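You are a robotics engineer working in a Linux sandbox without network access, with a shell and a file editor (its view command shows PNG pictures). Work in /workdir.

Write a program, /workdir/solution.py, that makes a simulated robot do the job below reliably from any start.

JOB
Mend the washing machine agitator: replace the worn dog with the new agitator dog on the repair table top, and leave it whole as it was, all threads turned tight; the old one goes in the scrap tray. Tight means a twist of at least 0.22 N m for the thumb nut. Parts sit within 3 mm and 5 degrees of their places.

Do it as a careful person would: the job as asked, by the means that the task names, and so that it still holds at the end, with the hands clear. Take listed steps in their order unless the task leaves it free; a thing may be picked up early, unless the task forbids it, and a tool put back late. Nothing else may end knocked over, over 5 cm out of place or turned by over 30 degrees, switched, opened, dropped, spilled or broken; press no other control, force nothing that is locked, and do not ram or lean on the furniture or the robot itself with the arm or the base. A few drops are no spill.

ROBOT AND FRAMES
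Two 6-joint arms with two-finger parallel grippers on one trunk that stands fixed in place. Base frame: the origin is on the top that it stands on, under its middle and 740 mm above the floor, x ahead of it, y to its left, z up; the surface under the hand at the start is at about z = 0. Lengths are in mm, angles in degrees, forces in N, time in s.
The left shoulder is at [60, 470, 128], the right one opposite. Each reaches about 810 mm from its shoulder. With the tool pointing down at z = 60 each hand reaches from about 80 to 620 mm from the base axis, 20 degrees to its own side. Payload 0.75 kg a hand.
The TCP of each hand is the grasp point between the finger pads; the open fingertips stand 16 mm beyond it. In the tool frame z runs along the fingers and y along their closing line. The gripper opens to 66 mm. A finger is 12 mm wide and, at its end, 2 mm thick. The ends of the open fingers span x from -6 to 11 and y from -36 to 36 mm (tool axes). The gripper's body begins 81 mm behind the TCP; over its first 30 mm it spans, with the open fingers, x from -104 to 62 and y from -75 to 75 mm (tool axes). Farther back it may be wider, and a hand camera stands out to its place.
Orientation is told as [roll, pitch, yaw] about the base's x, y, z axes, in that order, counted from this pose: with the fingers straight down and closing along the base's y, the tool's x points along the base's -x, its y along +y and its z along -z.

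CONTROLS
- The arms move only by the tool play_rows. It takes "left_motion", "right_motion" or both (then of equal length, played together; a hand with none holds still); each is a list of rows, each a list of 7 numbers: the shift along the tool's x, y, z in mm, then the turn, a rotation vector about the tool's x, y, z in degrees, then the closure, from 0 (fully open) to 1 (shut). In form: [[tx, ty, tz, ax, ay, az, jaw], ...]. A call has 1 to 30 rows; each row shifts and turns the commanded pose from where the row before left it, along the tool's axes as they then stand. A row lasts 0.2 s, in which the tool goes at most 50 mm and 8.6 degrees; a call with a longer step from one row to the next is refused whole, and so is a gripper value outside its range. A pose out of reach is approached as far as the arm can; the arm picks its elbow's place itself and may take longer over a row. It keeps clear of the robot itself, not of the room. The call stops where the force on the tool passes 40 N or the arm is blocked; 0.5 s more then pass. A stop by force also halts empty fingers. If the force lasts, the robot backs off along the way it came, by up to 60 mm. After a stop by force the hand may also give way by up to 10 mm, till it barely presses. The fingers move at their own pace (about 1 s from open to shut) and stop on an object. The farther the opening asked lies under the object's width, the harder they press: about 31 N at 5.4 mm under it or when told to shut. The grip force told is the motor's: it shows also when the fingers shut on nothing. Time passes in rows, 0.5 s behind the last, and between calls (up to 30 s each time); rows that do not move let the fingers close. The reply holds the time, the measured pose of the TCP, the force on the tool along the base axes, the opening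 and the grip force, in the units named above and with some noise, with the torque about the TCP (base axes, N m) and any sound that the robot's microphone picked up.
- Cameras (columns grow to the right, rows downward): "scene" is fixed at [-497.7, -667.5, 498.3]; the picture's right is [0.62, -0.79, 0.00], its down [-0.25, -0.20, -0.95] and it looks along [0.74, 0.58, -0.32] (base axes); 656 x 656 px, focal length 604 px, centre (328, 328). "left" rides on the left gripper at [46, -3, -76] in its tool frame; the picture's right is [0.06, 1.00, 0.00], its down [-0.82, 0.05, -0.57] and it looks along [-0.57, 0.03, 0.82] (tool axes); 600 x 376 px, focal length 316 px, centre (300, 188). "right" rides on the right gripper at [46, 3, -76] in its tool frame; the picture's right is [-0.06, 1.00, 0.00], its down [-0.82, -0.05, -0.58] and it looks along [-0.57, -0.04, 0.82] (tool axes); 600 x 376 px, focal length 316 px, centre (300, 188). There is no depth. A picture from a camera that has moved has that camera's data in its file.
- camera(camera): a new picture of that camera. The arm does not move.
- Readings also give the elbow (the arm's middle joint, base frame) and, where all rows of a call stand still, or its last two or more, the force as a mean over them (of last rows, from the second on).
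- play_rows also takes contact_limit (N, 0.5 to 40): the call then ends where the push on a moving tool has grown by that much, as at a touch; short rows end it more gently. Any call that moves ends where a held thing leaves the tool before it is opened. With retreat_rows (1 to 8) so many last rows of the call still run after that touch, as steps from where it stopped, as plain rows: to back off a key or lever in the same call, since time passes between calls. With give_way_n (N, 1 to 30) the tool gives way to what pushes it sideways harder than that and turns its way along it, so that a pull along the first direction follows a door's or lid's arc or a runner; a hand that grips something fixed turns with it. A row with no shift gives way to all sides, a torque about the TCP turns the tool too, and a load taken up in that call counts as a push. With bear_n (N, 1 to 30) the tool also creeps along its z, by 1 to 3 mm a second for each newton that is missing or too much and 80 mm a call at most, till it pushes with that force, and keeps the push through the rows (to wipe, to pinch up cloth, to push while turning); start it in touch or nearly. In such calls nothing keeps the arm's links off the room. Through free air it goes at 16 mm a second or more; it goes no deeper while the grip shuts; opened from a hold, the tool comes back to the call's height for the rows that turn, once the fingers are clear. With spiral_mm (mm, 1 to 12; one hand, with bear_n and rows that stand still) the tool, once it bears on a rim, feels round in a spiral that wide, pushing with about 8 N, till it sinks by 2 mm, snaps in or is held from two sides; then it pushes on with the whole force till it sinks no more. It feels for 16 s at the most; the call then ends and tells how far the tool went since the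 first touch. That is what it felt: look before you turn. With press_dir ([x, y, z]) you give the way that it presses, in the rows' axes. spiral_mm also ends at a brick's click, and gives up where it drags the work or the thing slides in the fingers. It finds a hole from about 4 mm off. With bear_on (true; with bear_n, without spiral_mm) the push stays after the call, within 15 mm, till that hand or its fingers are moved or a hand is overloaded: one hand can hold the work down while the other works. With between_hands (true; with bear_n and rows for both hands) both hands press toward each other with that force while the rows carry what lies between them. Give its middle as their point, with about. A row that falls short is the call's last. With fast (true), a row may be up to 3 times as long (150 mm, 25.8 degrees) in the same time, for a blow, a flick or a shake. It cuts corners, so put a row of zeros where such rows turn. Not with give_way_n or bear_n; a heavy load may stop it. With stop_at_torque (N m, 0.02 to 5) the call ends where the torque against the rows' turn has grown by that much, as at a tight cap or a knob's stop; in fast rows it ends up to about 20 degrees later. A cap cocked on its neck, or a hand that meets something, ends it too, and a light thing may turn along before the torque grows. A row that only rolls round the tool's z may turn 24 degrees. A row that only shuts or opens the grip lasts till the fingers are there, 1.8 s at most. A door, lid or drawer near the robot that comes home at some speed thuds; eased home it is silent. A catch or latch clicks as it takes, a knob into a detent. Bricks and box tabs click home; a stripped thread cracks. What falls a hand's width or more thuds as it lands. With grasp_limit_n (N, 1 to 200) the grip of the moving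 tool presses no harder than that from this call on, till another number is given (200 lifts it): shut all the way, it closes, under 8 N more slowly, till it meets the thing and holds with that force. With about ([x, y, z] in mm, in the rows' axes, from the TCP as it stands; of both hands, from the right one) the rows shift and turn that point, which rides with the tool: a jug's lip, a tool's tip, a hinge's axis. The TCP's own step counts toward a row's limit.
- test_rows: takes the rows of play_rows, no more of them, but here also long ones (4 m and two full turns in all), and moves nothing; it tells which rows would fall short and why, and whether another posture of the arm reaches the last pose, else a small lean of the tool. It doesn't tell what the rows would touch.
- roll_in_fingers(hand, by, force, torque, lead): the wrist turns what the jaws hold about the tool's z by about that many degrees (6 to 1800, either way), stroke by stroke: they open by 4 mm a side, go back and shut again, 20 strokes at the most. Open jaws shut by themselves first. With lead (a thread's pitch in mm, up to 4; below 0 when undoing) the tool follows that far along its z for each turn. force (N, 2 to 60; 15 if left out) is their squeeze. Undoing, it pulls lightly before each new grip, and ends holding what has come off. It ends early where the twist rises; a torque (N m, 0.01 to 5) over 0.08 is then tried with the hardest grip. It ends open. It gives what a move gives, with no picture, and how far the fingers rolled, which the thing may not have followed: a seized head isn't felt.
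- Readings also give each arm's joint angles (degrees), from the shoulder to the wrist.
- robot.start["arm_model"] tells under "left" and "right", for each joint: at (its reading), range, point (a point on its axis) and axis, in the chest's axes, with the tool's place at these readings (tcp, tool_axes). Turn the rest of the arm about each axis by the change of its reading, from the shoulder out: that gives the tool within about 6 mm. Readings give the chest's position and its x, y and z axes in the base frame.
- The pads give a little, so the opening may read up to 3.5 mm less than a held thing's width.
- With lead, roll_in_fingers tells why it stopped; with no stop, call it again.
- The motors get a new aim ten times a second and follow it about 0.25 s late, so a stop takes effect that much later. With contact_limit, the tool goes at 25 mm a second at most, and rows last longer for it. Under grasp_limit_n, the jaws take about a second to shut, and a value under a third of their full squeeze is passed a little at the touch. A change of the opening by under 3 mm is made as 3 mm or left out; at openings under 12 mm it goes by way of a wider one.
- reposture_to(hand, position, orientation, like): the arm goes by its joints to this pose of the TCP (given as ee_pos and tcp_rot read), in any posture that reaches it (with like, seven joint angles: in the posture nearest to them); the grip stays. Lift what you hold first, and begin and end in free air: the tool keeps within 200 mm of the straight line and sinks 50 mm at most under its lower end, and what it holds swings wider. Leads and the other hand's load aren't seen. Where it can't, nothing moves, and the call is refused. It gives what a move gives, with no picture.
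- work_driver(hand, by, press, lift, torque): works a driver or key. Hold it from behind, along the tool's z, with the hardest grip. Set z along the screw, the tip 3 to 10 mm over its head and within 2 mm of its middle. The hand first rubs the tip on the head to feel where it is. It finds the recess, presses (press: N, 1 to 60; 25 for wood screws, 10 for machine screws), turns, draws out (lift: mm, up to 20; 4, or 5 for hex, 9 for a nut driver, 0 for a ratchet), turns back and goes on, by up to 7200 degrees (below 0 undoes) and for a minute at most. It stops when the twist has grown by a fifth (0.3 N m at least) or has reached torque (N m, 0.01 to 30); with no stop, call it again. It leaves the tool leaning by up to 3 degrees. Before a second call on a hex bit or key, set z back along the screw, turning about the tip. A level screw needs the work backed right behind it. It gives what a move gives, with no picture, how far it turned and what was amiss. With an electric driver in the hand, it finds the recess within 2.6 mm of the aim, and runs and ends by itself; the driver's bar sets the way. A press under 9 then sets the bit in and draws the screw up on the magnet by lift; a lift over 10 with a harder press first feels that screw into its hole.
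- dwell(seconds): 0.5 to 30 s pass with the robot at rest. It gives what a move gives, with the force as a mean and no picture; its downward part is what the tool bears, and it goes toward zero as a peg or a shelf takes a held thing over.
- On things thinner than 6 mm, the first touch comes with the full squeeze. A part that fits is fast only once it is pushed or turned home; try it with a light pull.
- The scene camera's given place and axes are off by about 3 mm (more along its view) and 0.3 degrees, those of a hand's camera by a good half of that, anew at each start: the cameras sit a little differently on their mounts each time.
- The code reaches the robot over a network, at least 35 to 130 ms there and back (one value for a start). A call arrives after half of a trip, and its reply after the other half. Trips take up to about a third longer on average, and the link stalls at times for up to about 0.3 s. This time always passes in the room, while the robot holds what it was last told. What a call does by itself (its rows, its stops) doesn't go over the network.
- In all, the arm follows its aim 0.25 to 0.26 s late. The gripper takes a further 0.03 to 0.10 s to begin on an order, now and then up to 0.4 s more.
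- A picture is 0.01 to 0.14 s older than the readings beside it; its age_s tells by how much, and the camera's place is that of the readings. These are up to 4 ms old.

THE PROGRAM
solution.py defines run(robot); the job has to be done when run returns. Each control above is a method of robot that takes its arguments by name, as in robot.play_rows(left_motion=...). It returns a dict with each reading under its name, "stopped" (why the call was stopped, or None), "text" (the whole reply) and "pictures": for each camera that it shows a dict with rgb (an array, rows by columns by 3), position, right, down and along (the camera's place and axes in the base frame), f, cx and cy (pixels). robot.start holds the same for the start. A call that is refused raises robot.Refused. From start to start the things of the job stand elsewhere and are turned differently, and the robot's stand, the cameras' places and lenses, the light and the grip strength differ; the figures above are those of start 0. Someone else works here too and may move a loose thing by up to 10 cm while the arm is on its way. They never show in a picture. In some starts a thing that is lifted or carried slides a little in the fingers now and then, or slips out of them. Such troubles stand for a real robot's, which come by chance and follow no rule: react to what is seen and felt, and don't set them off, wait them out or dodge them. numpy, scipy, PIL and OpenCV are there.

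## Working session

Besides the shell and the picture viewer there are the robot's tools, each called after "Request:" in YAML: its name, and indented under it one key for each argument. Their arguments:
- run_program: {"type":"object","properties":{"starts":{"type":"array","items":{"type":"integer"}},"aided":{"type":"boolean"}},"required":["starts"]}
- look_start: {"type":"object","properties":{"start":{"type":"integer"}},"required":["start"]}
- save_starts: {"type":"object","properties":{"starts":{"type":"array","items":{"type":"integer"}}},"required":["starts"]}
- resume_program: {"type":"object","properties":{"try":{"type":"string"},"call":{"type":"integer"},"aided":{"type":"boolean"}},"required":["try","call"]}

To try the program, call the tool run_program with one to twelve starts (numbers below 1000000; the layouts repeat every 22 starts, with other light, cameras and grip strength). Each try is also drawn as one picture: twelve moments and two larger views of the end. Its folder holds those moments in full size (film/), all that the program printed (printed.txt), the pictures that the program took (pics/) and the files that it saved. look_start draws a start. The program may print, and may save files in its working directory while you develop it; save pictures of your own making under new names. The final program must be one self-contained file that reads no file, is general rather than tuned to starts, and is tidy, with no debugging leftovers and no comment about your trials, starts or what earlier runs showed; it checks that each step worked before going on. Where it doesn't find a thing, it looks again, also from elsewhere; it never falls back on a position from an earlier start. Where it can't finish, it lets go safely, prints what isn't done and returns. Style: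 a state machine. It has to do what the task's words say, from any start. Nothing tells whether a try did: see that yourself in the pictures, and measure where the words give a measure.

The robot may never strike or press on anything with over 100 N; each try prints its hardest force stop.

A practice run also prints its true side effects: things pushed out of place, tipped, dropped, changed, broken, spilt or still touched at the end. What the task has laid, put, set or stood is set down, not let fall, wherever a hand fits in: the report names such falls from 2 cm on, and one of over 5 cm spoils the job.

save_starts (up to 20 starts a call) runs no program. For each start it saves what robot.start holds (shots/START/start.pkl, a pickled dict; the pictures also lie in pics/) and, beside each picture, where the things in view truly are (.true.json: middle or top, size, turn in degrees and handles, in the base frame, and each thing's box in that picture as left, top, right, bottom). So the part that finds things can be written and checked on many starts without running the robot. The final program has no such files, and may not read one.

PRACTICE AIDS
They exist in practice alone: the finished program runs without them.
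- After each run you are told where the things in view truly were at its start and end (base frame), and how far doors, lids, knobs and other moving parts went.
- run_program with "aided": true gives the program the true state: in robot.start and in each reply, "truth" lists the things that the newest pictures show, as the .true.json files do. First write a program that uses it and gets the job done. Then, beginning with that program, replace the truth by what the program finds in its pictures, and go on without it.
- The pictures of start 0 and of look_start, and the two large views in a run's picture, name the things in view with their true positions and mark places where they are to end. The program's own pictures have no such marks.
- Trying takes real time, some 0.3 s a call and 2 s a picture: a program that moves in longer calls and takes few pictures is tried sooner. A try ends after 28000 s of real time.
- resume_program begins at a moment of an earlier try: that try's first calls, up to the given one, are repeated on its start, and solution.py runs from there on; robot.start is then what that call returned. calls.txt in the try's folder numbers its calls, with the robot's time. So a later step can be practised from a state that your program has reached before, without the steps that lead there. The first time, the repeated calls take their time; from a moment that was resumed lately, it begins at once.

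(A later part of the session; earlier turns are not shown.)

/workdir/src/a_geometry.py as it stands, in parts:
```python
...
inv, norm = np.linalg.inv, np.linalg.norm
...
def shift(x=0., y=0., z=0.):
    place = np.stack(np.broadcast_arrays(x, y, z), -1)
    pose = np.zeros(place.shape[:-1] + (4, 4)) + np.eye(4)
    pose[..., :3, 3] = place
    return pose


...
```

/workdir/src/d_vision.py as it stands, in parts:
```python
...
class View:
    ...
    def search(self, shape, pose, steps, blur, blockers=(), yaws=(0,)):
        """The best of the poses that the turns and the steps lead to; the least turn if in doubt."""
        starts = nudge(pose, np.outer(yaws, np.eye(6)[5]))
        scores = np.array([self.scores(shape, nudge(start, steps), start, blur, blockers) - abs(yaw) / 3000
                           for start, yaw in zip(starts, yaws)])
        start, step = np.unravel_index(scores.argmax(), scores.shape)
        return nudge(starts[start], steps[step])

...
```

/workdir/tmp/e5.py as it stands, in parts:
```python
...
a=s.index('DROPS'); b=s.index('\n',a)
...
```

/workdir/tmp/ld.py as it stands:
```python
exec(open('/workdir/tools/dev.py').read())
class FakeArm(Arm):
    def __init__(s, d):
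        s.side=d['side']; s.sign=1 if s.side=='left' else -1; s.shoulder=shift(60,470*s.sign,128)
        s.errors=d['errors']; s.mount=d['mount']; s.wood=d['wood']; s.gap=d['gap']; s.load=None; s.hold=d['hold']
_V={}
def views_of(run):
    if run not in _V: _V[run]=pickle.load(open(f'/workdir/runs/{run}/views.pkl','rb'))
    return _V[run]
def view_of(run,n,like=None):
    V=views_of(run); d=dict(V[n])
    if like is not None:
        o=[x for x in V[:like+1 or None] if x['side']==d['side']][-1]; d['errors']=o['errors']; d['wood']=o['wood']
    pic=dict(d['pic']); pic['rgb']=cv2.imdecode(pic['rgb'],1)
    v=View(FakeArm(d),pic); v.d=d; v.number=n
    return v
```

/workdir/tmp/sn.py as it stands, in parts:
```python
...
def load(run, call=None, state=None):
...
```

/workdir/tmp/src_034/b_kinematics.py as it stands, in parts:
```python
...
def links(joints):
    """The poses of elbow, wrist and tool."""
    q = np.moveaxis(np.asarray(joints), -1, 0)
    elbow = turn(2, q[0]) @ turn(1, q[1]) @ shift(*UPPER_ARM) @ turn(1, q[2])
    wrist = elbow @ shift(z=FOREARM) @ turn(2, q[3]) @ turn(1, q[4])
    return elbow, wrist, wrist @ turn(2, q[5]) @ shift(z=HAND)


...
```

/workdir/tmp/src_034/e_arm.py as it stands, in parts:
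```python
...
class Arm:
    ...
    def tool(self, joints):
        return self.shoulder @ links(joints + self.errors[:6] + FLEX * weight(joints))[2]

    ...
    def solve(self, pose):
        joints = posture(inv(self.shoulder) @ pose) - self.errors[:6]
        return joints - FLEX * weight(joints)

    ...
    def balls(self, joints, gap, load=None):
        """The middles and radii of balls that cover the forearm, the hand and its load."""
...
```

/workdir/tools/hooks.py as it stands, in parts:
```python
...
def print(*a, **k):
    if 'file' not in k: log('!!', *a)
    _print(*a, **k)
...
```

```bash
cd /workdir; cat src/c_shapes.py src/d_vision.py; cat tools/hooks.py tools/drop.py tools/mk.sh tmp/ed2.py
```

```text
# ---------------------------------------------------------------- shapes of the parts

WOOD, PALE, SLATE, BLUE, RED, YELLOW, BROWN, STEEL = range(8)


class Shape:
    """What a camera sees of a thing: points on its edges (with their directions), points on its skin (with their
    colours), and the rings (inner and outer radius, bottom, top) and boxes that hide what lies behind them."""

    def __init__(self, edges=(), skin=(), rings=(), boxes=()):
        self.edges, self.skin = np.reshape(edges, (-1, 6)), np.reshape(skin, (-1, 4))
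        self.rings, self.boxes = np.reshape(rings, (-1, 4)), list(boxes)

    def __add__(self, other):
        return Shape(np.r_[self.edges, other.edges], np.r_[self.skin, other.skin], np.r_[self.rings, other.rings],
                     self.boxes + other.boxes)

    def at(self, pose):
        """The shape moved within its assembly; rings stay on the axis."""
        edges = np.c_[carry(pose, self.edges[:, :3]), self.edges[:, 3:] @ pose[:3, :3].T]
        return Shape(edges, np.c_[carry(pose, self.skin[:, :3]), self.skin[:, 3]],
                     self.rings + np.array([0, 0, 1, 1]) * pose[2, 3],
                     [(inward @ inv(pose), low, high) for inward, low, high in self.boxes])

    def hides(self, points, eye, skin=0.5):
        ray = eye - points + 1e-6
        hidden = np.zeros(len(points), bool)
        nearest = -(points[:, :2] * ray[:, :2]).sum(1) / (ray[:, :2] ** 2).sum(1)

        def radius(t):
            return norm(points[:, :2] + t[:, None] * ray[:, :2], axis=1)

        for inner, outer, bottom, top in self.rings:
            enter, leave = np.sort(np.clip(([[bottom + skin], [top - skin]] - points[:, 2]) / ray[:, 2], 0, 1), 0)
            hidden |= ((leave > enter) & (radius(np.clip(nearest, enter, leave)) < outer - skin)
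                       & (np.maximum(radius(enter), radius(leave)) > inner + skin))
        for inward, low, high in self.boxes:
            ends = (np.array([low + skin, high - skin])[:, None] - carry(inward, points)) / (ray @ inward[:3, :3].T)
            hidden |= ends.max(0).min(1).clip(None, 1) > ends.min(0).max(1).clip(0)
        return hidden

    def distance(self, points):
        """How far the points lie outside the rings and boxes."""
        radius, z = np.hypot(points[..., 0], points[..., 1]), points[..., 2]
        gaps = [np.stack([radius - outer, z - top, bottom - 10 - z]) for _, outer, bottom, top in self.rings]
        for inward, low, high in self.boxes:
            inside = carry(inward, points)
            gaps.append(np.moveaxis(np.maximum(low - inside, inside - high), -1, 0))
        return np.min([norm(gap.clip(0), axis=0) + gap.max(0).clip(None, 0) for gap in gaps], 0)

    def outline(self, eye):
        """The edges, with the lines along which the eye grazes the round sides."""
        edges, bearing = [self.edges], np.arctan2(eye[1], eye[0])
        for _, radius, bottom, top in self.rings:
            if top - bottom > 10 and norm(eye[:2]) > 1.2 * radius:
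                for angle in bearing + np.array([-1, 1]) * np.arccos(radius / norm(eye[:2])):
                    x, y = radius * np.cos(angle), radius * np.sin(angle)
                    edges.append(lines((x, y, bottom), (x, y, top), step=3).edges)
        return np.vstack(edges)


def circle(radius, z, step=2.5):
    angle = np.linspace(0, 2 * np.pi, int(np.clip(2 * np.pi * radius / step, 16, 160)), endpoint=False)
    cos, sin = np.cos(angle), np.sin(angle)
    return np.c_[radius * cos, radius * sin, z + 0 * cos, -sin, cos, 0 * cos]


def lines(*corners, step=1.5):
    edges = []
    for start, end in zip(np.array(corners[:-1], float), np.array(corners[1:], float)):
        length = norm(end - start)
        count = int(np.clip(round(length / step), 1, 20))
        edges += [[*(start + (end - start) * (i + 0.5) / count), *(end - start) / length] for i in range(count)]
    return Shape(edges)


def painted(tone, points):
    return Shape(skin=np.c_[points[:, :3], np.full(len(points), tone)])


def lathe(tone, rings, circles):
    """A round part: its solid rings, and the circles (radius, height) that show as edges."""
    skin = []
    for inner, outer, bottom, top in rings:
        rim = min(2., (outer - inner) / 2)
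        skin += [circle(radius, top, 12) for radius in (inner + rim, outer - rim)]
        skin += [circle(outer, z, 12) for z in np.arange(bottom + 3, top - 2, 12)]
    return Shape(np.vstack([circle(*c) for c in circles]), rings=rings) + painted(tone, np.vstack(skin))


def block(x, y, bottom, top):
    """A solid box between the bounds on x and y."""
    return Shape(boxes=[(np.eye(4), np.array([x[0], y[0], bottom]), np.array([x[1], y[1], top]))])


def frame(x, y, z):
    """The edges of a level rectangle."""
    return lines(*[(x[i], y[j], z) for i, j in ((0, 0), (1, 0), (1, 1), (0, 1), (0, 0))])


def dog(tone, tooth):
    """Its three teeth point along x."""
    teeth = [corner for y in (-9, -3, 3) for corner in ((5.7, y), (5.7 + tooth, y + 5))]
    skin = lattice(np.linspace(-6.9, 5.6, 5), np.linspace(-8.9, 8.9, 6), np.linspace(1, 21.9, 6))
    return sum([lines(*[(x, y, 22) for x, y in [(-7, -9), *teeth, (5.7, 9), (-7, 9), (-7, -9)]]),
                frame((-7, 5.7), (-9, 9), 0), block((5.7, 4.7 + tooth), (-9, 9), 7.5, 9.5),
                *[lines((x, y, 7.5), (x, y, 22), step=2.5) for x, y in teeth[1:]],
                *[lines((-7, y, 0), (-7, y, 22), step=2.5) for y in (-9, 9)]],
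               block((-7, 5.7), (-9, 9), 0, 22) + painted(tone, skin))


def fourfold(shape):
    return sum((shape.at(turn(2, angle)) for angle in (90, 180, 270)), shape)


CUP = lathe(BLUE, [(38, 42, 0, 51.5), (0, 38, 20, 41.4), (0, 15.2, 41.4, 70), (0, 12, 70, 73)],
            [(42, 51.4), (38, 51.8), (15.2, 69.9), (12.1, 73), (15.2, 41.4), (42, 0)])
NUT = lathe(RED, [(4.1, 16.5, 3, 18), (4.1, 8.8, 0, 3)],
            [(16.5, 17.7), (4.1, 17.8), (16.5, 3), (8.8, 3), (8.8, 0), (4.1, 0)])
RETAINER = lathe(SLATE, [(4.4, 45, 0, 5.2), (32.9, 37.1, 5.2, 12), (4.4, 20.1, 5.2, 20)],
                 [(45, 5.2), (32.9, 12.7), (37.1, 11.2), (20.1, 20), (4.35, 20)])
SLEEVE = lathe(PALE, [(15.8, 24, 81, 96), (15.8, 45, 70, 80.5), (41, 45, 0, 70)],
               [(24, 96), (15.8, 96), (43, 81.6), (45, 79.3), (45, 0)])
NEW_DOG, WORN_DOG = dog(YELLOW, 4.3), dog(BROWN, 1.3)
BASE = lathe(PALE, [(0, 110, 0, 6), (0, 47, 6, 55), (40, 48, 55, 60), (0, 40.4, 60, 107)],
             [(110, 6), (110, 0), (48, 60), (48, 55)])
STUD = Shape(rings=[(0, 5.5, 112, 156), (0, 4, 156, 189), (0, 3, 189, 210)])
DISC = lathe(SLATE, [(0, 38.4, 107, 112)], [(38.4, 112)])
POCKET = (lines((8, -9.9, 5.7), (-8, -9.9, 5.7), (-8, 9.9, 5.7), (8, 9.9, 5.7))
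          + lines((8, -12.6, 5.7), (-10.7, -12.6, 5.7), (-10.7, 12.6, 5.7), (8, 12.6, 5.7))
          + frame((8, 10.4), (-10, 10), 4))
POCKETS = upright(0, 0, 112, np.arange(4) * 90) @ shift(27.35)
CARRIER = sum((NEW_DOG.at(pocket) for pocket in POCKETS[1:]), DISC + STUD + fourfold(POCKET.at(POCKETS[0])))
TRAY = (frame((-64.7, 64.7), (-49.7, 49.7), 21) + frame((-62, 62), (-47, 47), 21.5) + block((-58, 58), (-43, 43), 0, 3)
        + painted(STEEL, lattice(span(48, 12), span(33, 11), [4]))
        + painted(WOOD, np.vstack([lattice(span(60, 20), [-75, 75], [0]), lattice([-90, 90], span(40, 20), [0])])))
BOARD = (frame((-210, 210), (0, 295), 0) + block((-210, 210), (0, 295), -60, 0)
         + painted(PALE, lattice(span(195, 39), np.linspace(12, 280, 8), [0])))
LEAFLET = (BOARD.at(shift(y=-96) @ turn(0, 64))
           + painted(WOOD, lattice(span(200, 40), [-112, -135], [0]))
           + painted(WOOD, lattice([-260, -230, 230, 260], [-90, -60, -30], [0])))
FIXTURES = [(Shape(rings=[(0, 48, 0, 75)]) + block((-22, 22), (-22, 22), 0, 900).at(shift(z=70) @ turn(1, -17)),
             shift()), *[(Shape(rings=[(0, 105, 0, 25), (0, 70, 0, 90)]), shift(60, y)) for y in (-470, 470)]]
# ---------------------------------------------------------------- finding shapes in pictures

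class Fit(collections.namedtuple('Fit', 'pose edges colour information', defaults=(None, 0., -1., None))):
    """With the share of the edges that were found, the colours' agreement, and the information on the pose."""

    @property
    def good(self):
        return self.edges > 0.4 and self.edges + max(self.colour, -0.2) > 0.6

    @property
    def merit(self):
        return self.edges + self.colour / 4


def ramp(value, zero, one):
    return np.clip((value - zero) / (one - zero), 0, 1)


# How well a pixel suits each tone, from its warmth, redness and lightness beyond those of the table top.
TONES = {
    WOOD: lambda warm, red, light: ramp(warm, -0.26, -0.02) * ramp(warm, 0.45, 0.3) * ramp(red, 0.22, 0.14),
    PALE: lambda warm, red, light: ramp(warm, -0.02, -0.26) * ramp(warm, -0.65, -0.45) * ramp(light, -1.1, -0.7),
    SLATE: lambda warm, red, light: ramp(warm, -0.25, -0.4) * ramp(warm, -1.2, -0.9) * ramp(light, 0.1, -0.15),
    BLUE: lambda warm, red, light: ramp(warm, -0.45, -0.7),
    RED: lambda warm, red, light: ramp(red - 0.6 * warm, 0.1, 0.22) * ramp(red, 0.08, 0.2),
    YELLOW: lambda warm, red, light: ramp(warm - 2.5 * red, 0.25, 0.5) * ramp(warm, 0.1, 0.3),
    BROWN: lambda warm, red, light: ramp(red, -0.1, 0.16) * ramp(red, 0.6, 0.45) * ramp(light, -0.1, -0.35),
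    STEEL: lambda warm, red, light: ramp(warm, -0.02, -0.26) * ramp(warm, -0.7, -0.5) + ramp(red, 0.15, 0.3)}


class View:
    """A picture from a hand's camera. Its pose follows the arm's calibration."""

    def __init__(self, arm, picture):
        self.arm, self.rgb, self.gap = arm, picture['rgb'], arm.gap
        self.focal, self.centre = picture['f'], np.array([picture['cx'], picture['cy']]) - 0.5
        self.joints = posture(inv(arm.shoulder) @ camera_pose(picture) @ inv(arm.mount))
        self.place()
        self.inside = np.pad(np.ones(np.subtract(self.rgb.shape[:2], 8), np.float32), 4)
        covered = np.zeros(self.rgb.shape[:2], np.uint8)
        for side in (1, -1):
            corners = self.pixels((FINGER + [0, arm.gap / 2, 0]) * [1, side, 1], self.tool)
            cv2.fillConvexPoly(covered, cv2.convexHull(corners.astype(np.int32)), 1)
        self.clear = self.inside * (1 - cv2.dilate(covered, np.ones((7, 7))))

    def place(self):
        self.tool = self.arm.tool(self.joints)
        self.pose = self.tool @ self.arm.eye

    def pixels(self, points, pose=np.eye(4)):
        seen = carry(inv(self.pose) @ pose, points)
        return seen[..., :2] / np.maximum(seen[..., 2:], 1) * self.focal + self.centre

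    @staticmethod
    def sample(image, pixels, method=cv2.INTER_LINEAR):
        pixels = np.clip(pixels, -9, 2000).astype(np.float32)
        return cv2.remap(image, pixels[..., 0], pixels[..., 1], method)

    def eye(self, pose):
        return (inv(pose) @ self.pose)[:3, 3]

    def grain(self, shape, pose):
        """The length of a pixel at the shape."""
        return norm(self.eye(pose) - shape.skin[:, :3].mean(0)) / self.focal

    @functools.lru_cache(2)
    def hues(self):
        red, green, blue = np.moveaxis(np.log(cv2.GaussianBlur(self.rgb.astype(np.float32), (0, 0), 1) + 6), -1, 0)
        return np.stack([red - blue, red - green, green], -1)

    @functools.lru_cache(8)
    def tone(self, tone):
        """From -1 to 1, how well each pixel suits the tone; 0 where it is covered, or dark and dull."""
        warm, red, light = np.moveaxis(self.hues() - self.arm.wood, -1, 0)
        known = self.clear * np.maximum(ramp(light, -1.45, -1.05), ramp(abs(warm + 0.3), 0.35, 0.55))
        return (2 * np.minimum(TONES[tone](warm, red, light), 1) - 1) * known

    @functools.lru_cache(4)
    def slopes(self, blur):
        """The products of the picture's slopes across and down."""
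        if blur:
            return cv2.GaussianBlur(self.slopes(0), (0, 0), blur)
        level = cv2.GaussianBlur(np.sqrt(self.rgb.astype(np.float32) + 4) * 16, (0, 0), 0.7)
        level = 0.55 * level + 0.45 * level.mean(2, keepdims=True)
        across, down = (cv2.Scharr(level, -1, *order) / 32 for order in ((1, 0), (0, 1)))
        return np.stack([(across * across).mean(2), (across * down).mean(2), (down * down).mean(2)], -1)

    def contrast(self, pixels, normals, blur=0):
        """How steeply the picture changes along the normals, from 0 to 1."""
        method = cv2.INTER_LINEAR if blur else cv2.INTER_CUBIC
        xx, xy, yy = np.moveaxis(self.sample(self.slopes(blur), pixels, method), -1, 0)
        x, y = normals[..., 0], normals[..., 1]
        slope = np.sqrt(np.maximum(xx * x * x + 2 * xy * x * y + yy * y * y, 0))
        return slope / (slope + 4 * (1 + blur) ** 0.5)

    def open_to(self, points, pose, blockers):
        """Which of the points no other shape hides."""
        seen = np.ones(len(points), bool)
        for shape, place in blockers:
            seen &= ~shape.hides(carry(inv(place) @ pose, points), self.eye(place), -0.5)
        return seen

    def edges(self, shape, pose, blockers=(), covered_too=False):
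        """The points of the edges in view, and the edges' normals in the picture."""
        eye = self.eye(pose)
        edges = shape.outline(eye)
        pixels = self.pixels(edges[:, :3], pose)
        along = self.pixels(edges[:, :3] + edges[:, 3:], pose) - pixels
        seen = self.open_to(edges[:, :3], pose, blockers) & ~shape.hides(edges[:, :3], eye)
        between_fingers = abs(carry(inv(self.tool) @ pose, edges[:, :3])[:, 1]) < self.gap / 2 + 1.5
        seen &= covered_too | (self.sample(self.clear + self.inside, pixels[None])[0] > 1.9 - between_fingers)
        normals = along[:, ::-1] * [1, -1] / (norm(along, axis=1, keepdims=True) + 1e-9)
        return edges[seen, :3], normals[seen]

    def colour(self, shape, poses, like=None, blockers=()):
        """For each pose, from -1 to 1, how well the skin's colours agree; what cannot be seen counts 0.
        Only that skin counts which faces the camera at the pose like."""
        skin, total = shape.skin, np.zeros(len(poses))
        if like is not None:
            skin = skin[~shape.hides(skin[:, :3], self.eye(like)) & self.open_to(skin[:, :3], like, blockers)]
        tones, counts = np.unique(skin[:, 3], return_counts=True)
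        for tone, share in zip(tones, counts ** 0.5 / sum(counts ** 0.5)):
            points = spread(skin[skin[:, 3] == tone, :3], 1 + int(120 * share))
            for first in range(0, len(poses), 4000):
                part = slice(first, first + 4000)
                total[part] += share * self.sample(self.tone(tone), self.pixels(points, poses[part])).mean(1)
        return total

    def scores(self, shape, poses, like, blur, blockers=()):
        """For each pose, how well edges and colours agree with the picture."""
        points, normals = (spread(rows, 240) for rows in self.edges(shape, like, blockers, covered_too=True))
        score = 0.15 * self.colour(shape, poses, like, blockers)
        for first in range(0, len(poses) if len(points) else 0, 4000):
< truncated lines 277-289 >
... = np.unravel_index(scores.argmax(), scores.shape)
        return nudge(starts[start], steps[step])

    def measure(self, pixels, normals, window):
        """How far along each normal the nearest clear edge lies, and its merit (0 where there is none)."""
        walk = span(window + 1, 0.5)
        profile = self.contrast(pixels[:, None] + normals[:, None] * walk[:, None], normals[:, None])
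        before, here, after, walk = profile[:, :-2], profile[:, 1:-1], profile[:, 2:], walk[1:-1]
        merit = here * ((here >= before) & (here > after) & (here > 0.22)) * np.exp(-(walk / window) ** 2 / 2)
        peak = np.arange(len(pixels)), merit.argmax(1)
        bend = np.minimum(before - 2 * here + after, -1e-6)[peak]
        return walk[peak[1]] + np.clip((before - after)[peak] / bend / 4, -0.5, 0.5), merit[peak]

    def refine(self, shape, pose, expected, slack, blockers=(), windows=(3, 2.5, 2, 1.5, 1.5), axes=np.eye(4)):
        """Draws the edges onto the picture's. slack is how far, along and about the axes, the pose may lie from the
        expected one."""
        prior = np.kron(np.eye(2), axes[:3, :3]) / slack
        prior = prior @ prior.T
        for window in windows:
            points, normals = self.edges(shape, pose, blockers)
            if len(points) < 25:
                return Fit()
            pixels = self.pixels(points, pose)
            miss, merit = self.measure(pixels, normals, window)
            rates = ((self.pixels(points, nudge(pose, np.eye(6) * 0.01)) - pixels) * normals).sum(2).T / 0.01
            step = np.zeros(6)
            for _ in range(4):
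                trust = merit / (1 + ((miss - rates @ step) / (window / 3)) ** 2) * 400 / max(len(points), 100)
                information = rates.T @ (rates * trust[:, None])
                step = np.linalg.solve(information + prior, rates.T @ (trust * miss) - prior @ offset(pose, expected))
            pose = nudge(pose, step)
        found = np.mean((merit > 0) & (abs(miss - rates @ step) < 0.9))
        return Fit(pose, found, self.colour(shape, pose[None], pose, blockers)[0], information)

    def find(self, shape, pose, reach, twirl, blockers):
        """Fits a shape that rests within reach of the pose, turned by twirl at most. Seen from the side, it may also
        be higher or lower than it should; fallen over, it may slope as well."""
        grain, height, eye = self.grain(shape, pose), pose[2, 3], (self.pose - pose)[:3, 3]
        step, sideways = max(reach / 6, 2 * grain), ramp(eye[2] / norm(eye), 0.6, 0.4)
        steps, slope = shifts(reach, step, 12 * sideways, step), 0.2 + lies(pose) * np.ptp(shape.skin[:, 2]) / 20
        pose = self.search(shape, pose, steps, step / grain / 2, blockers, span(twirl, 7.5))
        while step > 1.5 * grain:
            step, twirl = step / 2, min(twirl, 4)
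            pose = self.search(shape, pose, shifts(3 * step, step, 2, 2), step / grain / 2, blockers, span(twirl, 2))
        expected = shift(z=height - pose[2, 3]) @ pose
        return self.refine(shape, pose, expected, (10, 10, 0.8 + slope + 5 * sideways, slope, slope, 0.1 + twirl),
                           blockers)

    def shows(self, points, blockers):
        """Which of the points lie in the picture, with nothing in front of them."""
        return self.open_to(points, shift(), blockers) & (self.sample(self.clear, self.pixels(points)[None])[0] > 0.9)
import resource, pickle, time, os, traceback, sys
np.set_printoptions(precision=2, suppress=True, linewidth=200)
_S = dict(calls=0, t=0., truth={}, pics=0, depth=0, t0=time.time(), views=[], fit=None)
_out = open('out.txt', 'w'); os.makedirs('fits', exist_ok=True)
NAMES = {'agitator': 'agitator base', 'new dog': 'agitator dog', 'cup': 'softener cup', 'nut': 'thumb nut', 'retainer': 'retainer plate', 'sleeve': 'auger sleeve', 'scrap tray': 'scrap tray', 'leaflet': 'leaflet'}
def log(*a): print(f"[{_S['calls']} t{_S['t']:.0f} r{time.time()-_S['t0']:.0f}]" + ' ' * _S['depth'], *a, file=_out, flush=True)
def P(p): return 'None' if p is None else f"({p[0,3]:.1f},{p[1,3]:.1f},{p[2,3]:.1f}|{yaw_of(p):.1f},{min(tilt_of(p),180-tilt_of(p)):.1f})"
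def true_of(name):
    for k, o in _S['truth'].items():
        if 'centre' in o and (k == NAMES.get(name) or (name == 'worn dog' and 'worn' in k)): return f"T({o['centre'][0]:.0f},{o['centre'][1]:.0f},{o['foot_top_z'][0]:.0f}|{o['yaw']:.0f},{o['tilt']})"
    return ''
class Proxy:
    def __init__(s, r): s.r, s.start, s.Refused = r, r.start, r.Refused
    def __getattr__(s, n):
        def f(**k):
            r = getattr(s.r, n)(**k); _S['calls'] += 1; _S['t'] = r.get('t', _S['t'])
            if n == 'camera': _S['truth'] = {o['name']: o for o in r.get('truth') or []}; _S['pic'] = r['pictures'][k['camera']]
            for line in r['text'].split('\n'):
                if 'heard' in line or 'stopped' in line or 'reach' in line: log('>>', line[:200])
            return r
        return f
def wrap(cls, name, after=None):
    f = getattr(cls, name)
    def g(self, *a, **k):
        d = ' '.join(getattr(x, 'name', None) or getattr(x, 'side', None) or (P(x) if np.shape(x) == (4, 4) else f'{x:.1f}' if isinstance(x, (int, float)) else '') for x in a if not isinstance(x, (list, tuple)))
        if not after: log(name, d)
        _S['depth'] += 1
        try: r = f(self, *a, **k)
        finally: _S['depth'] -= 1
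        if after: log(name, d, '->', after(self, r, *a))
        return r
    setattr(cls, name, g)
def overlay(tag):
    if not _S['fit']: return ''
    v, shape, fit, blockers = _S['fit']; _S['fit'] = None; n = f"{v.number:03d}_{tag.replace(' ', '')}"
    im = cv2.resize(v.rgb, None, fx=2, fy=2, interpolation=cv2.INTER_CUBIC)
    if fit.pose is not None:
        for p in v.pixels(v.edges(shape, fit.pose, blockers)[0], fit.pose): cv2.circle(im, tuple(int(x) for x in np.round(((p + .5) * 2 - .5) * 16)), 12, (255, 0, 255), -1, cv2.LINE_AA, 4)
    im = np.ascontiguousarray(im[::-1, ::-1, ::-1]); cv2.putText(im, n, (6, 30), 0, 1, (0, 255, 0), 2); cv2.imwrite(f'fits/{n}.jpg', im)
    return f'#{v.number} e{fit.edges:.2f} c{fit.colour:.2f} all{_S.pop("all", "")}'
_refine = View.refine
def refine(self, shape, pose, expected, slack, blockers=(), *a, **k):
    fit = _refine(self, shape, pose, expected, slack, blockers, *a, **k); b = _S['fit']
    _S.setdefault('all', []).append(round(float(fit.edges), 2))
    if not b or b[0] is not self or fit.edges + fit.colour / 4 > b[2].edges + b[2].colour / 4: _S['fit'] = (self, shape, fit, blockers)
    return fit
View.refine = refine
_look = Arm.look
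def look(self):
    v = _look(self); v.number = len(_S['views']); pic = dict(_S['pic']); pic['rgb'] = cv2.imencode('.png', pic['rgb'])[1]
    _S['views'].append(dict(side=self.side, pic=pic, gap=self.gap, errors=self.errors.copy(), mount=self.mount, wood=self.wood, truth=_S['truth'], load=self.load and self.load.name, hold=self.hold, call=_S['calls'],
                            things={t.name: t.pose for t in JOB.room.standing()}, parts={p.name: p.seat for p in JOB.agitator.parts}))
    return v
Arm.look = look
wrap(Scout, 'sight', lambda s, r, v, t, *a: f"{r} {P(t.pose)} {true_of(t.name)} {overlay(t.name)}")
wrap(Scout, 'gauge', lambda s, r, v, t: f"{r if r is None else round(r, 2)} seat {t.seat[2,3]:.1f} {true_of(t.name)} {overlay('gauge' + t.name)}")
_behold = Scout.behold
def behold(self, arm):
    before = arm.hold
    try: return _behold(self, arm)
    finally: log('behold', arm.load.name, 'change', offset(arm.hold, before), 'hold', arm.hold[:3, 3], P(arm.pose @ arm.hold), true_of(arm.load.name), overlay('held' + arm.load.name))
Scout.behold = behold
wrap(Calibration, 'add', lambda s, r, v, sh: f"{r} {v.arm.side} {P(s.stands[-1])} {true_of('agitator')} {overlay('cal')} " + (str(v.arm.errors[:9]) if r else ''))
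wrap(Scout, 'fly', lambda s, r, a, g: f"miss {offset(a.pose, g)[:3]} q {a.joints.round()}")
wrap(Arm, 'lower', lambda s, r, *a: f"{r:.1f} at {P(s.pose)} F {s.lift}")
wrap(Arm, 'settle', lambda s, r, g, *a: f"{offset(s.pose, g)}")
wrap(Arm, 'grip', lambda s, r, *a: f"{s.gap} {P(s.pose)}")
wrap(Fitter, 'turn_nut', lambda s, r, a, *k: f"{r} j6 {a.joints[5]:.0f} tq {a.torque} F {a.lift} {P(a.pose)} seat {s.room.nut.seat[2,3]:.1f}")
wrap(Fitter, 'press_cup', lambda s, r, a: f"F {a.lift} {P(a.pose @ a.hold)}")
wrap(Arm, 'pull', lambda s, r, *a: f"{r} F {s.lift} {P(s.pose)}")
wrap(Room, 'workplace', lambda s, r, *a: f"{r[0].side} {P(r[1])} " + ' '.join(p.name + P(p.berth) for p in s.agitator.parts))
for _n in ('calibrate', 'survey', 'slide_out', 'take_off', 'unscrew', 'scrap_dog', 'put_on', 'screw_on', 'press_on', 'recover', 'withdraw'): wrap(Job, _n)
for _n in ('slide', 'insert', 'set_down', 'approach', 'lift', 'release'): wrap(Fitter, _n)
wrap(Scout, 'locate'); wrap(Scout, 'mounted')
wrap(Fitter, 'tighten_nut', lambda s, r, a: f'{r} j6 {a.joints[5]:.0f} tq {a.torque} F {a.lift}')
_print = print
def print(*a, **k):
    if 'file' not in k: log('!!', *a)
    _print(*a, **k)
def things(job):
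    r = job.room
    return {t.name: t for t in (r.agitator, r.tray, r.leaflet, r.cup, r.nut, r.retainer, r.sleeve, r.worn_dog, r.new_dog)}
def snapshot(job):
    d = dict(state=job.state.name, arms=[{k: (v and v.name if k == 'load' else v) for k, v in vars(a).items() if k != 'robot'} for a in job.arms],
             things={n: {k: v for k, v in vars(t).items() if k in ('pose', 'seat', 'berth')} for n, t in things(job).items()},
             parts=[p.name for p in job.agitator.parts], clutter=job.room.clutter, stands=job.calibration.stands,
             sightings=[(s.arm.side, *s[1:]) for s in job.calibration.sightings], worker=job.worker and job.worker.side,
             home=job.home, workplace=job.workplace, lane=job.room.lane, wall=job.room.wall, table=job.room.table, start={k: {a: b for a, b in v.items() if a != 'rgb'} for k, v in _S['start'].items()})
    pickle.dump(d, open(f"snap_{_S['calls']}_{job.state.name}.pkl", 'wb'))
def restore(robot, run, call):
    import glob
    d = pickle.load(open(glob.glob(f'/workdir/runs/{run}/snap_{call}_*.pkl')[0], 'rb'))
    robot.start = dict(robot.start, pictures=d['start']); job = Job(robot); T = things(job); A = {a.side: a for a in job.arms}
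    for a, v in zip(job.arms, d['arms']): vars(a).update(v); a.load = T.get(v['load'])
    for n, v in d['things'].items(): vars(T[n]).update(v)
    job.agitator.parts[:] = [T[n] for n in d['parts']]; job.room.clutter = d['clutter']; job.calibration.stands = d['stands']
    job.calibration.sightings = [Sighting(A[s[0]], *s[1:]) for s in d['sightings']]
    job.worker, job.home, job.workplace, job.state = A.get(d['worker']), d['home'], d['workplace'], State[d['state']]; job.room.wall, job.room.table, job.room.lane = d['wall'], d['table'], d['lane']
    _S['calls'] = call
    return job
RESUME = None; STOP = None
class Halt(BaseException): pass
def run(robot):
    global JOB
    try:
        robot = Proxy(robot)
        JOB = restore(robot, *RESUME) if RESUME else Job(robot); _S['start'] = robot.start['pictures']
        def entered(action):
            def f():
                log('STATE', JOB.state.name, f'cpu {time.process_time():.0f}', 'mem', resource.getrusage(0).ru_maxrss // 1024); snapshot(JOB)
                if JOB.state.name == STOP: raise Halt
                action()
            return f
        JOB.machine = {k: (entered(a), n) for k, (a, n) in JOB.machine.items()}
        JOB.run()
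    except Halt: pass
    except Exception: log(traceback.format_exc()); _print(traceback.format_exc()[-600:])
    finally: log('end', f'cpu {time.process_time():.0f}', 'mem', resource.getrusage(0).ru_maxrss // 1024); pickle.dump(_S['views'], open('views.pkl', 'wb'))
DROPS = {2:{'sleeve':'tip'},15:{'cup':'tip','new dog':58},19:{'nut':58,'sleeve':58},20:{'worn dog':58,'new dog':58},9:{'cup':58,'nut':58},6:{'sleeve':58,'new dog':50},7:{'cup':'tip','worn dog':50},3:{'nut':58,'new dog':58},12:{'cup':'tip','sleeve':58},16:{'sleeve':'tip'},1:{'nut':50,'new dog':60},4:{'retainer':60,'new dog':55}}
def start_number(robot):
    best = None
    for n in range(22):
        d = pickle.load(open(f'/workdir/shots/{n}/start.pkl', 'rb'))
        e = sum(norm(np.subtract(d[k], robot.start[k])) for k in ('left_ee_pos', 'right_ee_pos')) + norm(np.subtract(d['pictures']['scene']['position'], robot.start['pictures']['scene']['position']))
        if best is None or e < best[0]: best = (e, n)
    return best[1]
def drop(self, arm):
    if 'start' not in _D: _D['start'] = start_number(arm.robot); _D['todo'] = list(DROPS.get(_D['start'], ())); log('start number', _D['start'])
    part = arm.load
    if part.name not in _D['todo']: return
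    if DROPS[_D['start']][part.name] == 'tip': return 'tip'
    _D['todo'].remove(part.name); rng = np.random.default_rng(_D['start'] + len(part.name))
    spots, cramped = self.room.spots(part); spots = spots[cramped < 1]
    c = shift(z=part.grip * 0.45)
    poses = shift(z=part.radius + 35) @ spots @ turn(2, rng.uniform(0, 60)) @ turn(1, DROPS[_D['start']][part.name]) @ inv(c)
    tools = poses @ inv(arm.hold); e = self.room.effort(arm, tools, arm.gap, part) + rng.uniform(0, 4, len(tools)) + apart(tools, arm.pose) / 150
    for i in np.argsort(e)[:5]:
        try: self.travel(arm, tools[i]); break
        except Blocked: pass
    log('DROP', part.name, P(arm.pose @ arm.hold))
    arm.robot.play_rows(**{arm.side + '_motion': [[0, 0, 0, 0, 0, 0, 0.]]}); arm.send(arm.command[None])
_D = {}
_set_down, _insert = Fitter.set_down, Fitter.insert
def set_down(self, arm, place):
    how, part = drop(self, arm), arm.load
    _set_down(self, arm, place)
    if how == 'tip':
        _D['todo'].remove(part.name); spots, cr = self.room.spots(part, 45); log('DROP tip', part.name)
        plan = functools.partial(self.room.plan, self.arms, part, spots @ part.flanks[0], cr * 3 + apart(spots, part.pose) / 200)
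        _set_down(self, self.take(part, plan), plan().goal)
        raise Lost(part, 'was tipped by the hook')
def insert(self, arm, part, high): drop(self, arm); return _insert(self, arm, part, high)
Fitter.set_down, Fitter.insert = set_down, insert
wrap(Fitter, 'stand_up')
#!/bin/bash
# usage: mk.sh [extra files]
cd /workdir; python3 - "$@" <<'PY'
import glob,sys
parts=[open(f).read().strip('\n') for f in sorted(glob.glob('src/[a-z]_*.py'))+sys.argv[1:]]
open('solution.py','w').write('\n\n\n'.join(parts)+'\n')
PY
python3 -m py_compile solution.py && wc -l solution.py
import re
def rep(f, a, b):
    p=[x for x in __import__('glob').glob(f'/workdir/src/{f}_*.py')][0]; s=open(p).read()
    assert s.count(a)==1,(f,a,s.count(a)); open(p,'w').write(s.replace(a,b))
def method(f, name, text):
    p=[x for x in __import__('glob').glob(f'/workdir/src/{f}_*.py')][0]; s=open(p).read()
    m=re.search(rf'\n    def {name}\(.*?(?=\n\n    def |\n\n    @|\n\n\n|\n*\Z)',s,re.S); assert m,name
    open(p,'w').write(s[:m.start()]+('\n'+text.strip('\n') if text else '')+s[m.end()+(0 if text else 1):])
```

```bash
cd /workdir; cat tmp/l.sh; grep -l "robot's body" runs/03[0-6]*/out.txt; for f in $(grep -l "robot's body" runs/03[0-6]*/out.txt); do echo == $f; grep -B4 -A1 "robot's body" $f | cut -c1-190 | head -24; done
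```

```text
#!/bin/bash
# l.sh run pattern before after [filter]
grep -v "${5:-zzzz}" /workdir/runs/$1/out.txt | grep -m1 -B$3 -A$4 -- "$2" | sed -E 's/ t[0-9]+ r[0-9]+\]/]/; s/ +/ /g; s/,0\.0\)/)/g; s/all\[[0-9.]*\]//' | cut -c1-170
runs/030_start12/out.txt
runs/031_start0/out.txt
runs/032_start0/out.txt
runs/034_start9/out.txt
runs/035_start1/out.txt
runs/036_start15/out.txt
runs/036_start19/out.txt
runs/036_start3/out.txt
runs/036_start6/out.txt
== runs/030_start12/out.txt
[235 t626 r999]   fly left (201.1,346.2,200.4|40.0,45.0) -> miss [ 0.55 -1.23  2.12] q [ -8. -18. 125. -33. 104. -46.]
[236 t626 r1000]   sight  cup (118.5,273.0,0.0|0.7,0.0) 33.0 -> False (182.8,69.0,0.0|0.7,0.0) T(124,246,-6|-140,90) #81 e0.19 c0.66 all[0.19]
[238 t636 r1013]   fly left (169.8,229.8,171.1|140.0,0.0) -> miss [ 1.97 -0.45 -2.91] q [-65. -16. 118.  -1.  77. 155.]
[239 t636 r1015]   sight  cup (160.5,241.5,0.0|0.7,0.0) 33.0 -> False (182.8,69.0,0.0|0.7,0.0) T(124,246,-6|-140,90) #82 e0.27 c0.58 all[0.27]
[240 t641 r1023]    >> left hand out of reach, approached as far as the arm can: row 20 (row 20: the arm would meet the robot's body; short by 3.0 mm and 6.0 degrees)
[240 t641 r1023] !! While trying to take off the cup: the left arm was stopped: out of reach.
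== runs/031_start0/out.txt
left_finger_gap: 65.9
left_gripper_force: 0.0
left_joint angles: [76.2, -23.8, 0.0, 99.7, 0.0, 104.3, 4.7]
left_elbow: [44.0, 535.0, 427.0]
left hand out of reach, approached as far as the arm can: row 3 (row 3: the arm would meet the robot's body; short by 26.
left (40.0,200.0,150.0|-90.0,0.0) EXC the left arm was stopped: out of reach (113.1,252.1,300.0|-71.5,0.1) [-76. -24. 100.  -0. 104.  -5.] t: 19.1
--
left_finger_gap: 65.9
left_gripper_force: 0.1
left_joint angles: [76.2, -23.8, 0.0, 99.6, 0.0, 104.3, 4.7]
left_elbow: [43.9, 534.0, 427.0]
left hand out of reach, approached as far as the arm can: row 1 (row 1: the arm would meet the robot's body; short by 31.0 
left (40.0,170.0,80.0|-90.0,0.0) EXC the left arm was stopped: out of reach (113.1,252.0,300.0|-71.5,0.1) [-76. -24. 100.  -0. 104.  -5.] t: 19.9
--
left_finger_gap: 65.9
left_gripper_force: 0.1
left_joint angles: [76.2, -23.8, 0.0, 99.6, 0.0, 104.3, 4.7]
left_elbow: [43.9, 534.0, 427.0]
left hand out of reach, approached as far as the arm can: row 1 (row 1: the arm would meet the robot's body; short by 37.0 m
left (40.0,170.0,80.0|-0.0,0.0) EXC the left arm was stopped: out of reach (113.1,252.0,300.1|-71.5,0.1) [-76. -24. 100.  -0. 104.  -5.] t: 20.7
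--
left_finger_gap: 65.9
left_gripper_force: 0.1
left_joint angles: [76.2, -23.8, 0.0, 99.6, 0.0, 104.3, 4.7]
== runs/032_start0/out.txt
z 25 yaw 90
   TEXT 160 -300 every row is in reach
 160  .  60 .  63 .  67 .  69 .  71 .  73 .  74 .  75 .  76
   TEXT 130 -150 right hand would fall short: row 1 (row 1: the arm would meet the robot's body; short by 7.0 mm and 2.0 degrees; no clear posture reaches the last pose from here; it does wi
 130  .  68 .  71 .  73 .  75 .  76 X  78 X  79 X  80 X  80
 100  .  77 X  79 X  80 X  81 X  82 X  83 X  83 X  84 X  84
  70  X  87 X  87 X  88 X  88 X  88 X  88 X  88 X  88 X  89
   TEXT 40 -120 right hand would fall short: row 1 (row 1: the arm would meet the robot's body; short by 129.0 mm and 21.0 degrees; no clear posture reaches the last pose from here)
  40  X  97 X  96 X  95 X  94 X  94 X  94 X  93 X  93 X  93
== runs/034_start9/out.txt
[297 t542 r926]    behold nut change [-1.05 -0.23  0.6  -0.02  0.23  0.  ] hold [ 5.86 -0.19 22.25] (258.5,-464.2,50.7|88.4,83.0) T(261,-452,27|-1,90) #59 e0.52 c0.79 all[0.52]
[297 t542 r926]   set_down right (265.0,-450.0,0.0|60.0,0.0)
[299 t548 r933]    fly right (258.7,-460.6,54.4|60.0,47.2) -> miss [-2.62  0.91 -0.52] q [ -43.  -12.  156.   52.   63. -136.]
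[300 t548 r933]    behold nut change [-0.61  0.2   1.03 -0.04 -0.71  0.  ] hold [ 5.25  0.01 23.29] (262.7,-448.0,34.2|59.6,0.8) T(265,-452,35|-75,173) #60 e0.57 c0.84 all[0.57]
[301 t549 r934]    >> right hand out of reach, approached as far as the arm can: row 1 (row 1: the arm would meet the robot's body; short by 9.0 mm and 0.0 degrees)
[301 t549 r934] !! While trying to unscrew the nut: the right arm was stopped: out of reach.
== runs/035_start1/out.txt
[212 t392 r557]  turn_nut left -299.2 0.0 -> False j6 -149 tq -0.06 F -2.9 (200.2,225.5,205.3|87.5,0.6) seat 185.3
[212 t392 r557]  lift left
[214 t393 r559]   pull 10.0 -> True F -2.9 (200.1,224.8,212.6|87.8,0.6)
[217 t396 r563]   behold nut change [ 1.1  -0.22  0.03  0.01  0.51  0.  ] hold [ 1.3  -0.22 19.97] (200.2,223.6,225.2|-61.3,0.1) T(203,223,223|137,1) #51 e0.71 c0.85 all[0.71]
[220 t406 r575]   >> left hand out of reach, approached as far as the arm can: row 4 (row 4: the arm would meet the robot's body; short by 12.0 mm and 5.0 degrees)
[220 t406 r575]  DROP nut (78.9,-245.9,148.6|84.2,63.8)
--
[348 t782 r960]   fly left (490.3,237.4,265.8|-120.0,30.0) -> miss [ 1.18  3.54 -1.05] q [-17.  34.  39. -32. 110.  91.]
[350 t788 r967]   fly left (260.0,470.0,360.0|-0.0,0.0) -> miss [-1.1  -1.1  -0.93] q [ -1. -24.  89.  -1. 115.  -2.]
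[351 t790 r970]   fly right (390.4,-492.8,264.8|40.0,15.0) -> miss [-1.15  0.93  0.62] q [  1.   2.  81.  -9. 109. -42.]
[353 t794 r975]   fly right (260.0,-470.0,360.0|-0.0,0.0) -> miss [ 0.16  0.27 -0.45] q [ -0. -24.  88.   1. 118.  -1.]
[354 t798 r980]    >> left hand out of reach, approached as far as the arm can: row 20 (row 20: the arm would meet the robot's body; short by 14.0 mm and 6.0 degrees)
[354 t798 r980] !! While trying to unscrew the nut: the left arm was stopped: out of reach.
== runs/036_start15/out.txt
[675 t1018 r1584]    behold new dog change [-0.07  0.76 -0.14 -0.53 -2.76 -0.32] hold [13.72  0.86 24.92] (216.1,-373.4,41.1|-121.6,88.0) T(225,-363,34|0,90) #113 e0.58 c0.38 all[0.58]
[675 t1018 r1584]   set_down right (265.0,-450.0,0.0|120.0,0.0)
[677 t1026 r1594]    fly right (259.2,-441.4,61.5|-60.6,50.2) -> miss [-4.78 -2.61  2.29] q [ 51.  -6. 149. -45.  71. 140.]
[678 t1026 r1595]    behold new dog change [ 0.15  0.1  -0.25 -0.1  -0.75  0.  ] hold [13.87  0.96 24.67] (259.2,-452.6,37.2|119.5,1.9) T(259,-449,36|118,2) #114 e0.79 c0.15 all[0.79]
[681 t1030 r1599]     >> right hand out of reach, approached as far as the arm can: row 1 (row 1: the arm would meet the robot's body; short by 5.0 mm and 0.0 degrees)
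[681 t1030 r1599] !! While trying to set in the new dog: the right arm was stopped: out of reach.
--
[682 t1031 r1600]  grip 66.0 -> 65.9 (262.3,470.3,361.1|0.4,0.3)
[683 t1032 r1602]  set_down right (265.0,-500.0,0.0|120.0,0.0)
[684 t1034 r1604]   fly right (259.5,-491.9,61.6|-60.7,49.5) -> miss [0.82 4.5  1.12] q [ 41. -12. 156. -53.  65. 137.]
[685 t1034 r1605]   behold new dog change [-0.11  0.06 -0.42 -0.29 -1.41 -0.31] hold [13.77  1.02 24.24] (265.9,-495.1,36.5|120.8,1.4) T(265,-493,36|119,1) #115 e0.82 c0.12 all[0.82]
[686 t1035 r1606]   >> right hand out of reach, approached as far as the arm can: row 1 (row 1: the arm would meet the robot's body; short by 4.0 mm and 0.0 degrees)
[686 t1035 r1606] !! While trying to set in the new dog: the right arm was stopped: out of reach.
== runs/036_start19/out.txt
[248 t436 r787]    behold nut change [ 0.56  0.49 -0.37 -0.38 -1.46 -0.02] hold [7.87 0.49 3.  ] (233.7,-309.8,56.5|-100.1,1.9) T(231,-310,33|-89,180) #51 e0.75 c0.34 all[0.75]
[248 t436 r787]   set_down right (260.5,-457.8,17.0|-120.0,90.0)
[249 t441 r794]    fly right (263.1,-454.3,59.3|59.7,38.5) -> miss [-0.4   0.57 -1.76] q [ -32.  -18.  155.   46.   57. -123.]
[250 t441 r795]    behold nut change [ 0.1   0.    0.09 -0.18 -0.01 -0.01] hold [7.97 0.5  3.09] (260.0,-457.2,50.1|-119.5,89.9) T(265,-448,25|-30,92) #52 e0.73 c0.42 all[0.73]
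[256 t447 r803]     >> right hand out of reach, approached as far as the arm can: row 1 (row 1: the arm would meet the robot's body; short by 3.0 mm and 0.0 degrees)
[256 t447 r803] !! While trying to unscrew the nut: the right arm was stopped: out of reach.
== runs/036_start3/out.txt
[477 t764 r1279]    behold new dog change [ 1.18  0.39  1.01  0.17 -0.8  -1.25] hold [-4.76  0.6   5.79] (176.6,-53.1,54.0|119.2,1.0) T(181,-54,34|-61,180) #86 e0.70 c0.37 all[0.7]
[477 t764 r1279]   set_down right (214.5,-395.5,9.0|138.4,90.0)
[478 t770 r1287]    fly right (214.9,-395.1,51.5|118.9,40.8) -> miss [-1.12 -0.56  2.19] q [ 66.  -9. 149. -37.  69. -34.]
[479 t770 r1288]    behold new dog change [-0.11 -0.14 -0.37  0.25  0.61  0.35] hold [-4.87  0.46  5.42] (213.3,-395.7,46.4|-131.2,89.5) T(223,-407,40|-150,90) #87 e0.81 c0.60 all[0.81]
[480 t771 r1289]    >> right hand out of reach, approached as far as the arm can: row 1 (row 1: the arm would meet the robot's body; short by 6.0 mm and 0.0 degrees)
[480 t771 r1289] !! While trying to set in the new dog: the right arm was stopped: out of reach.
== runs/036_start6/out.txt
[442 t688 r1144]    behold new dog change [ 0.42  0.58 -1.12  0.1  -2.83 -0.43] hold [-7.2   0.4   2.01] (113.7,-216.2,56.9|94.8,0.6) T(116,-215,35|-85,180) #79 e0.78 c0.35 all[0.78]
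[442 t688 r1144]   set_down right (214.5,-395.5,9.0|138.4,90.0)
[444 t695 r1155]    fly right (216.8,-398.7,50.4|119.6,42.8) -> miss [ 1.68  0.84 -0.27] q [ 64.  -6. 148. -36.  70. -34.]
[445 t695 r1156]    behold new dog change [-0.18  0.11  0.09 -0.2   0.92 -0.35] hold [-7.38  0.51  2.1 ] (216.1,-394.6,43.5|-161.0,89.1) T(223,-402,37|-150,89) #80 e0.82 c0.45 all[0.82]
[446 t696 r1157]    >> right hand out of reach, approached as far as the arm can: row 1 (row 1: the arm would meet the robot's body; short by 8.0 mm and 0.0 degrees)
[446 t696 r1157] !! While trying to set in the new dog: the right arm was stopped: out of reach.
```

```bash
cd /workdir; cat tmp/sn.py; cat > tmp/b1.py <<'EOF'
import sys,re,glob
exec(open('/workdir/tmp/sn.py').read())
job=load('036_start15',None,'DOG_IN')
A={a.side:a for a in job.arms}
def near(arm,q,drop):
    arm.errors=np.zeros(12)
    q=arm.solve(shift(z=-drop)@arm.tool(np.array(q,float)))
    m,r=arm.balls(q,30.)
    d=m-arm.shoulder[:3,3]; d[:,2]=np.maximum(d[:,2]-40,0)
    g=norm(d,axis=1)-r
    w=links(q)[1][:3,3]
    return g.min().round(),g.argmin(),q.round(),np.hypot(*w[:2]).round(),(w[2]+128).round()
for q,d in (([-43,-12,156,52,63,-136],10),([51,-6,149,-45,71,140],14),([41,-12,156,-53,65,137],14),([-32,-18,155,46,57,-123],25),([66,-9,149,-37,69,-34],12),([64,-6,148,-36,70,-34],10)):
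    print(near(A['right'],q,d))
rows=[]
for f in glob.glob('runs/03[3-6]*/out.txt'):
    L=open(f).read().split('\n')
    for i,l in enumerate(L):
        m=re.search(r'fly (left|right).* q \[(.*)\]',l)
        if m and any('lower' in x for x in L[i+1:i+5]) and not any('!!' in x or ' fly' in x for x in L[i+1:i+5]):
            q=[float(x) for x in m[2].split()]
            if q[2]>135: rows.append((*near(A[m[1]],q,35),f[5:16]))
for r in sorted(rows,key=lambda r:r[0])[:14]: print(r)
print()
for r in sorted(rows,key=lambda r:-r[2][2])[:14]: print(r)
EOF
python3 tmp/b1.py
```

```text
exec(open('/workdir/tmp/ld.py').read())
import time
def load(run, call=None, state=None):
    fs=sorted(glob.glob(f'/workdir/runs/{run}/snap_{call if call is not None else "*"}_{state or "*"}.pkl'),key=lambda f:int(f.split('snap_')[1].split('_')[0]))
    d=pickle.load(open(fs[0],'rb')); R=Room(); T={t.name:t for t in (R.cup,R.nut,R.retainer,R.sleeve,R.worn_dog,R.new_dog,R.agitator,R.tray,R.leaflet)}
    arms=[]
    for v in d['arms']:
        a=Arm.__new__(Arm); vars(a).update(v); a.load=T.get(v['load']); arms.append(a)
    for n,v in d['things'].items():
        for k in ('pose','seat'):
            if k in v: setattr(T[n],k,v[k])
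    R.agitator.parts[:]=[T[n] for n in d['parts']]; R.clutter=d['clutter']
    if 'wall' in d: R.wall,R.table=d['wall'],d['table']
    else: R.note_table([view_of(run,n,14+8) for n in range(12)])
    return R,arms,d
def xy(p): return 'None' if p is None else f"({p[0,3]:.0f},{p[1,3]:.0f},{yaw_of(p):.0f})"Traceback (most recent call last):
  File "/workdir/tmp/b1.py", line 4, in <module>
    A={a.side:a for a in job.arms}
                         ^^^^^^^^
AttributeError: 'tuple' object has no attribute 'arms'
```

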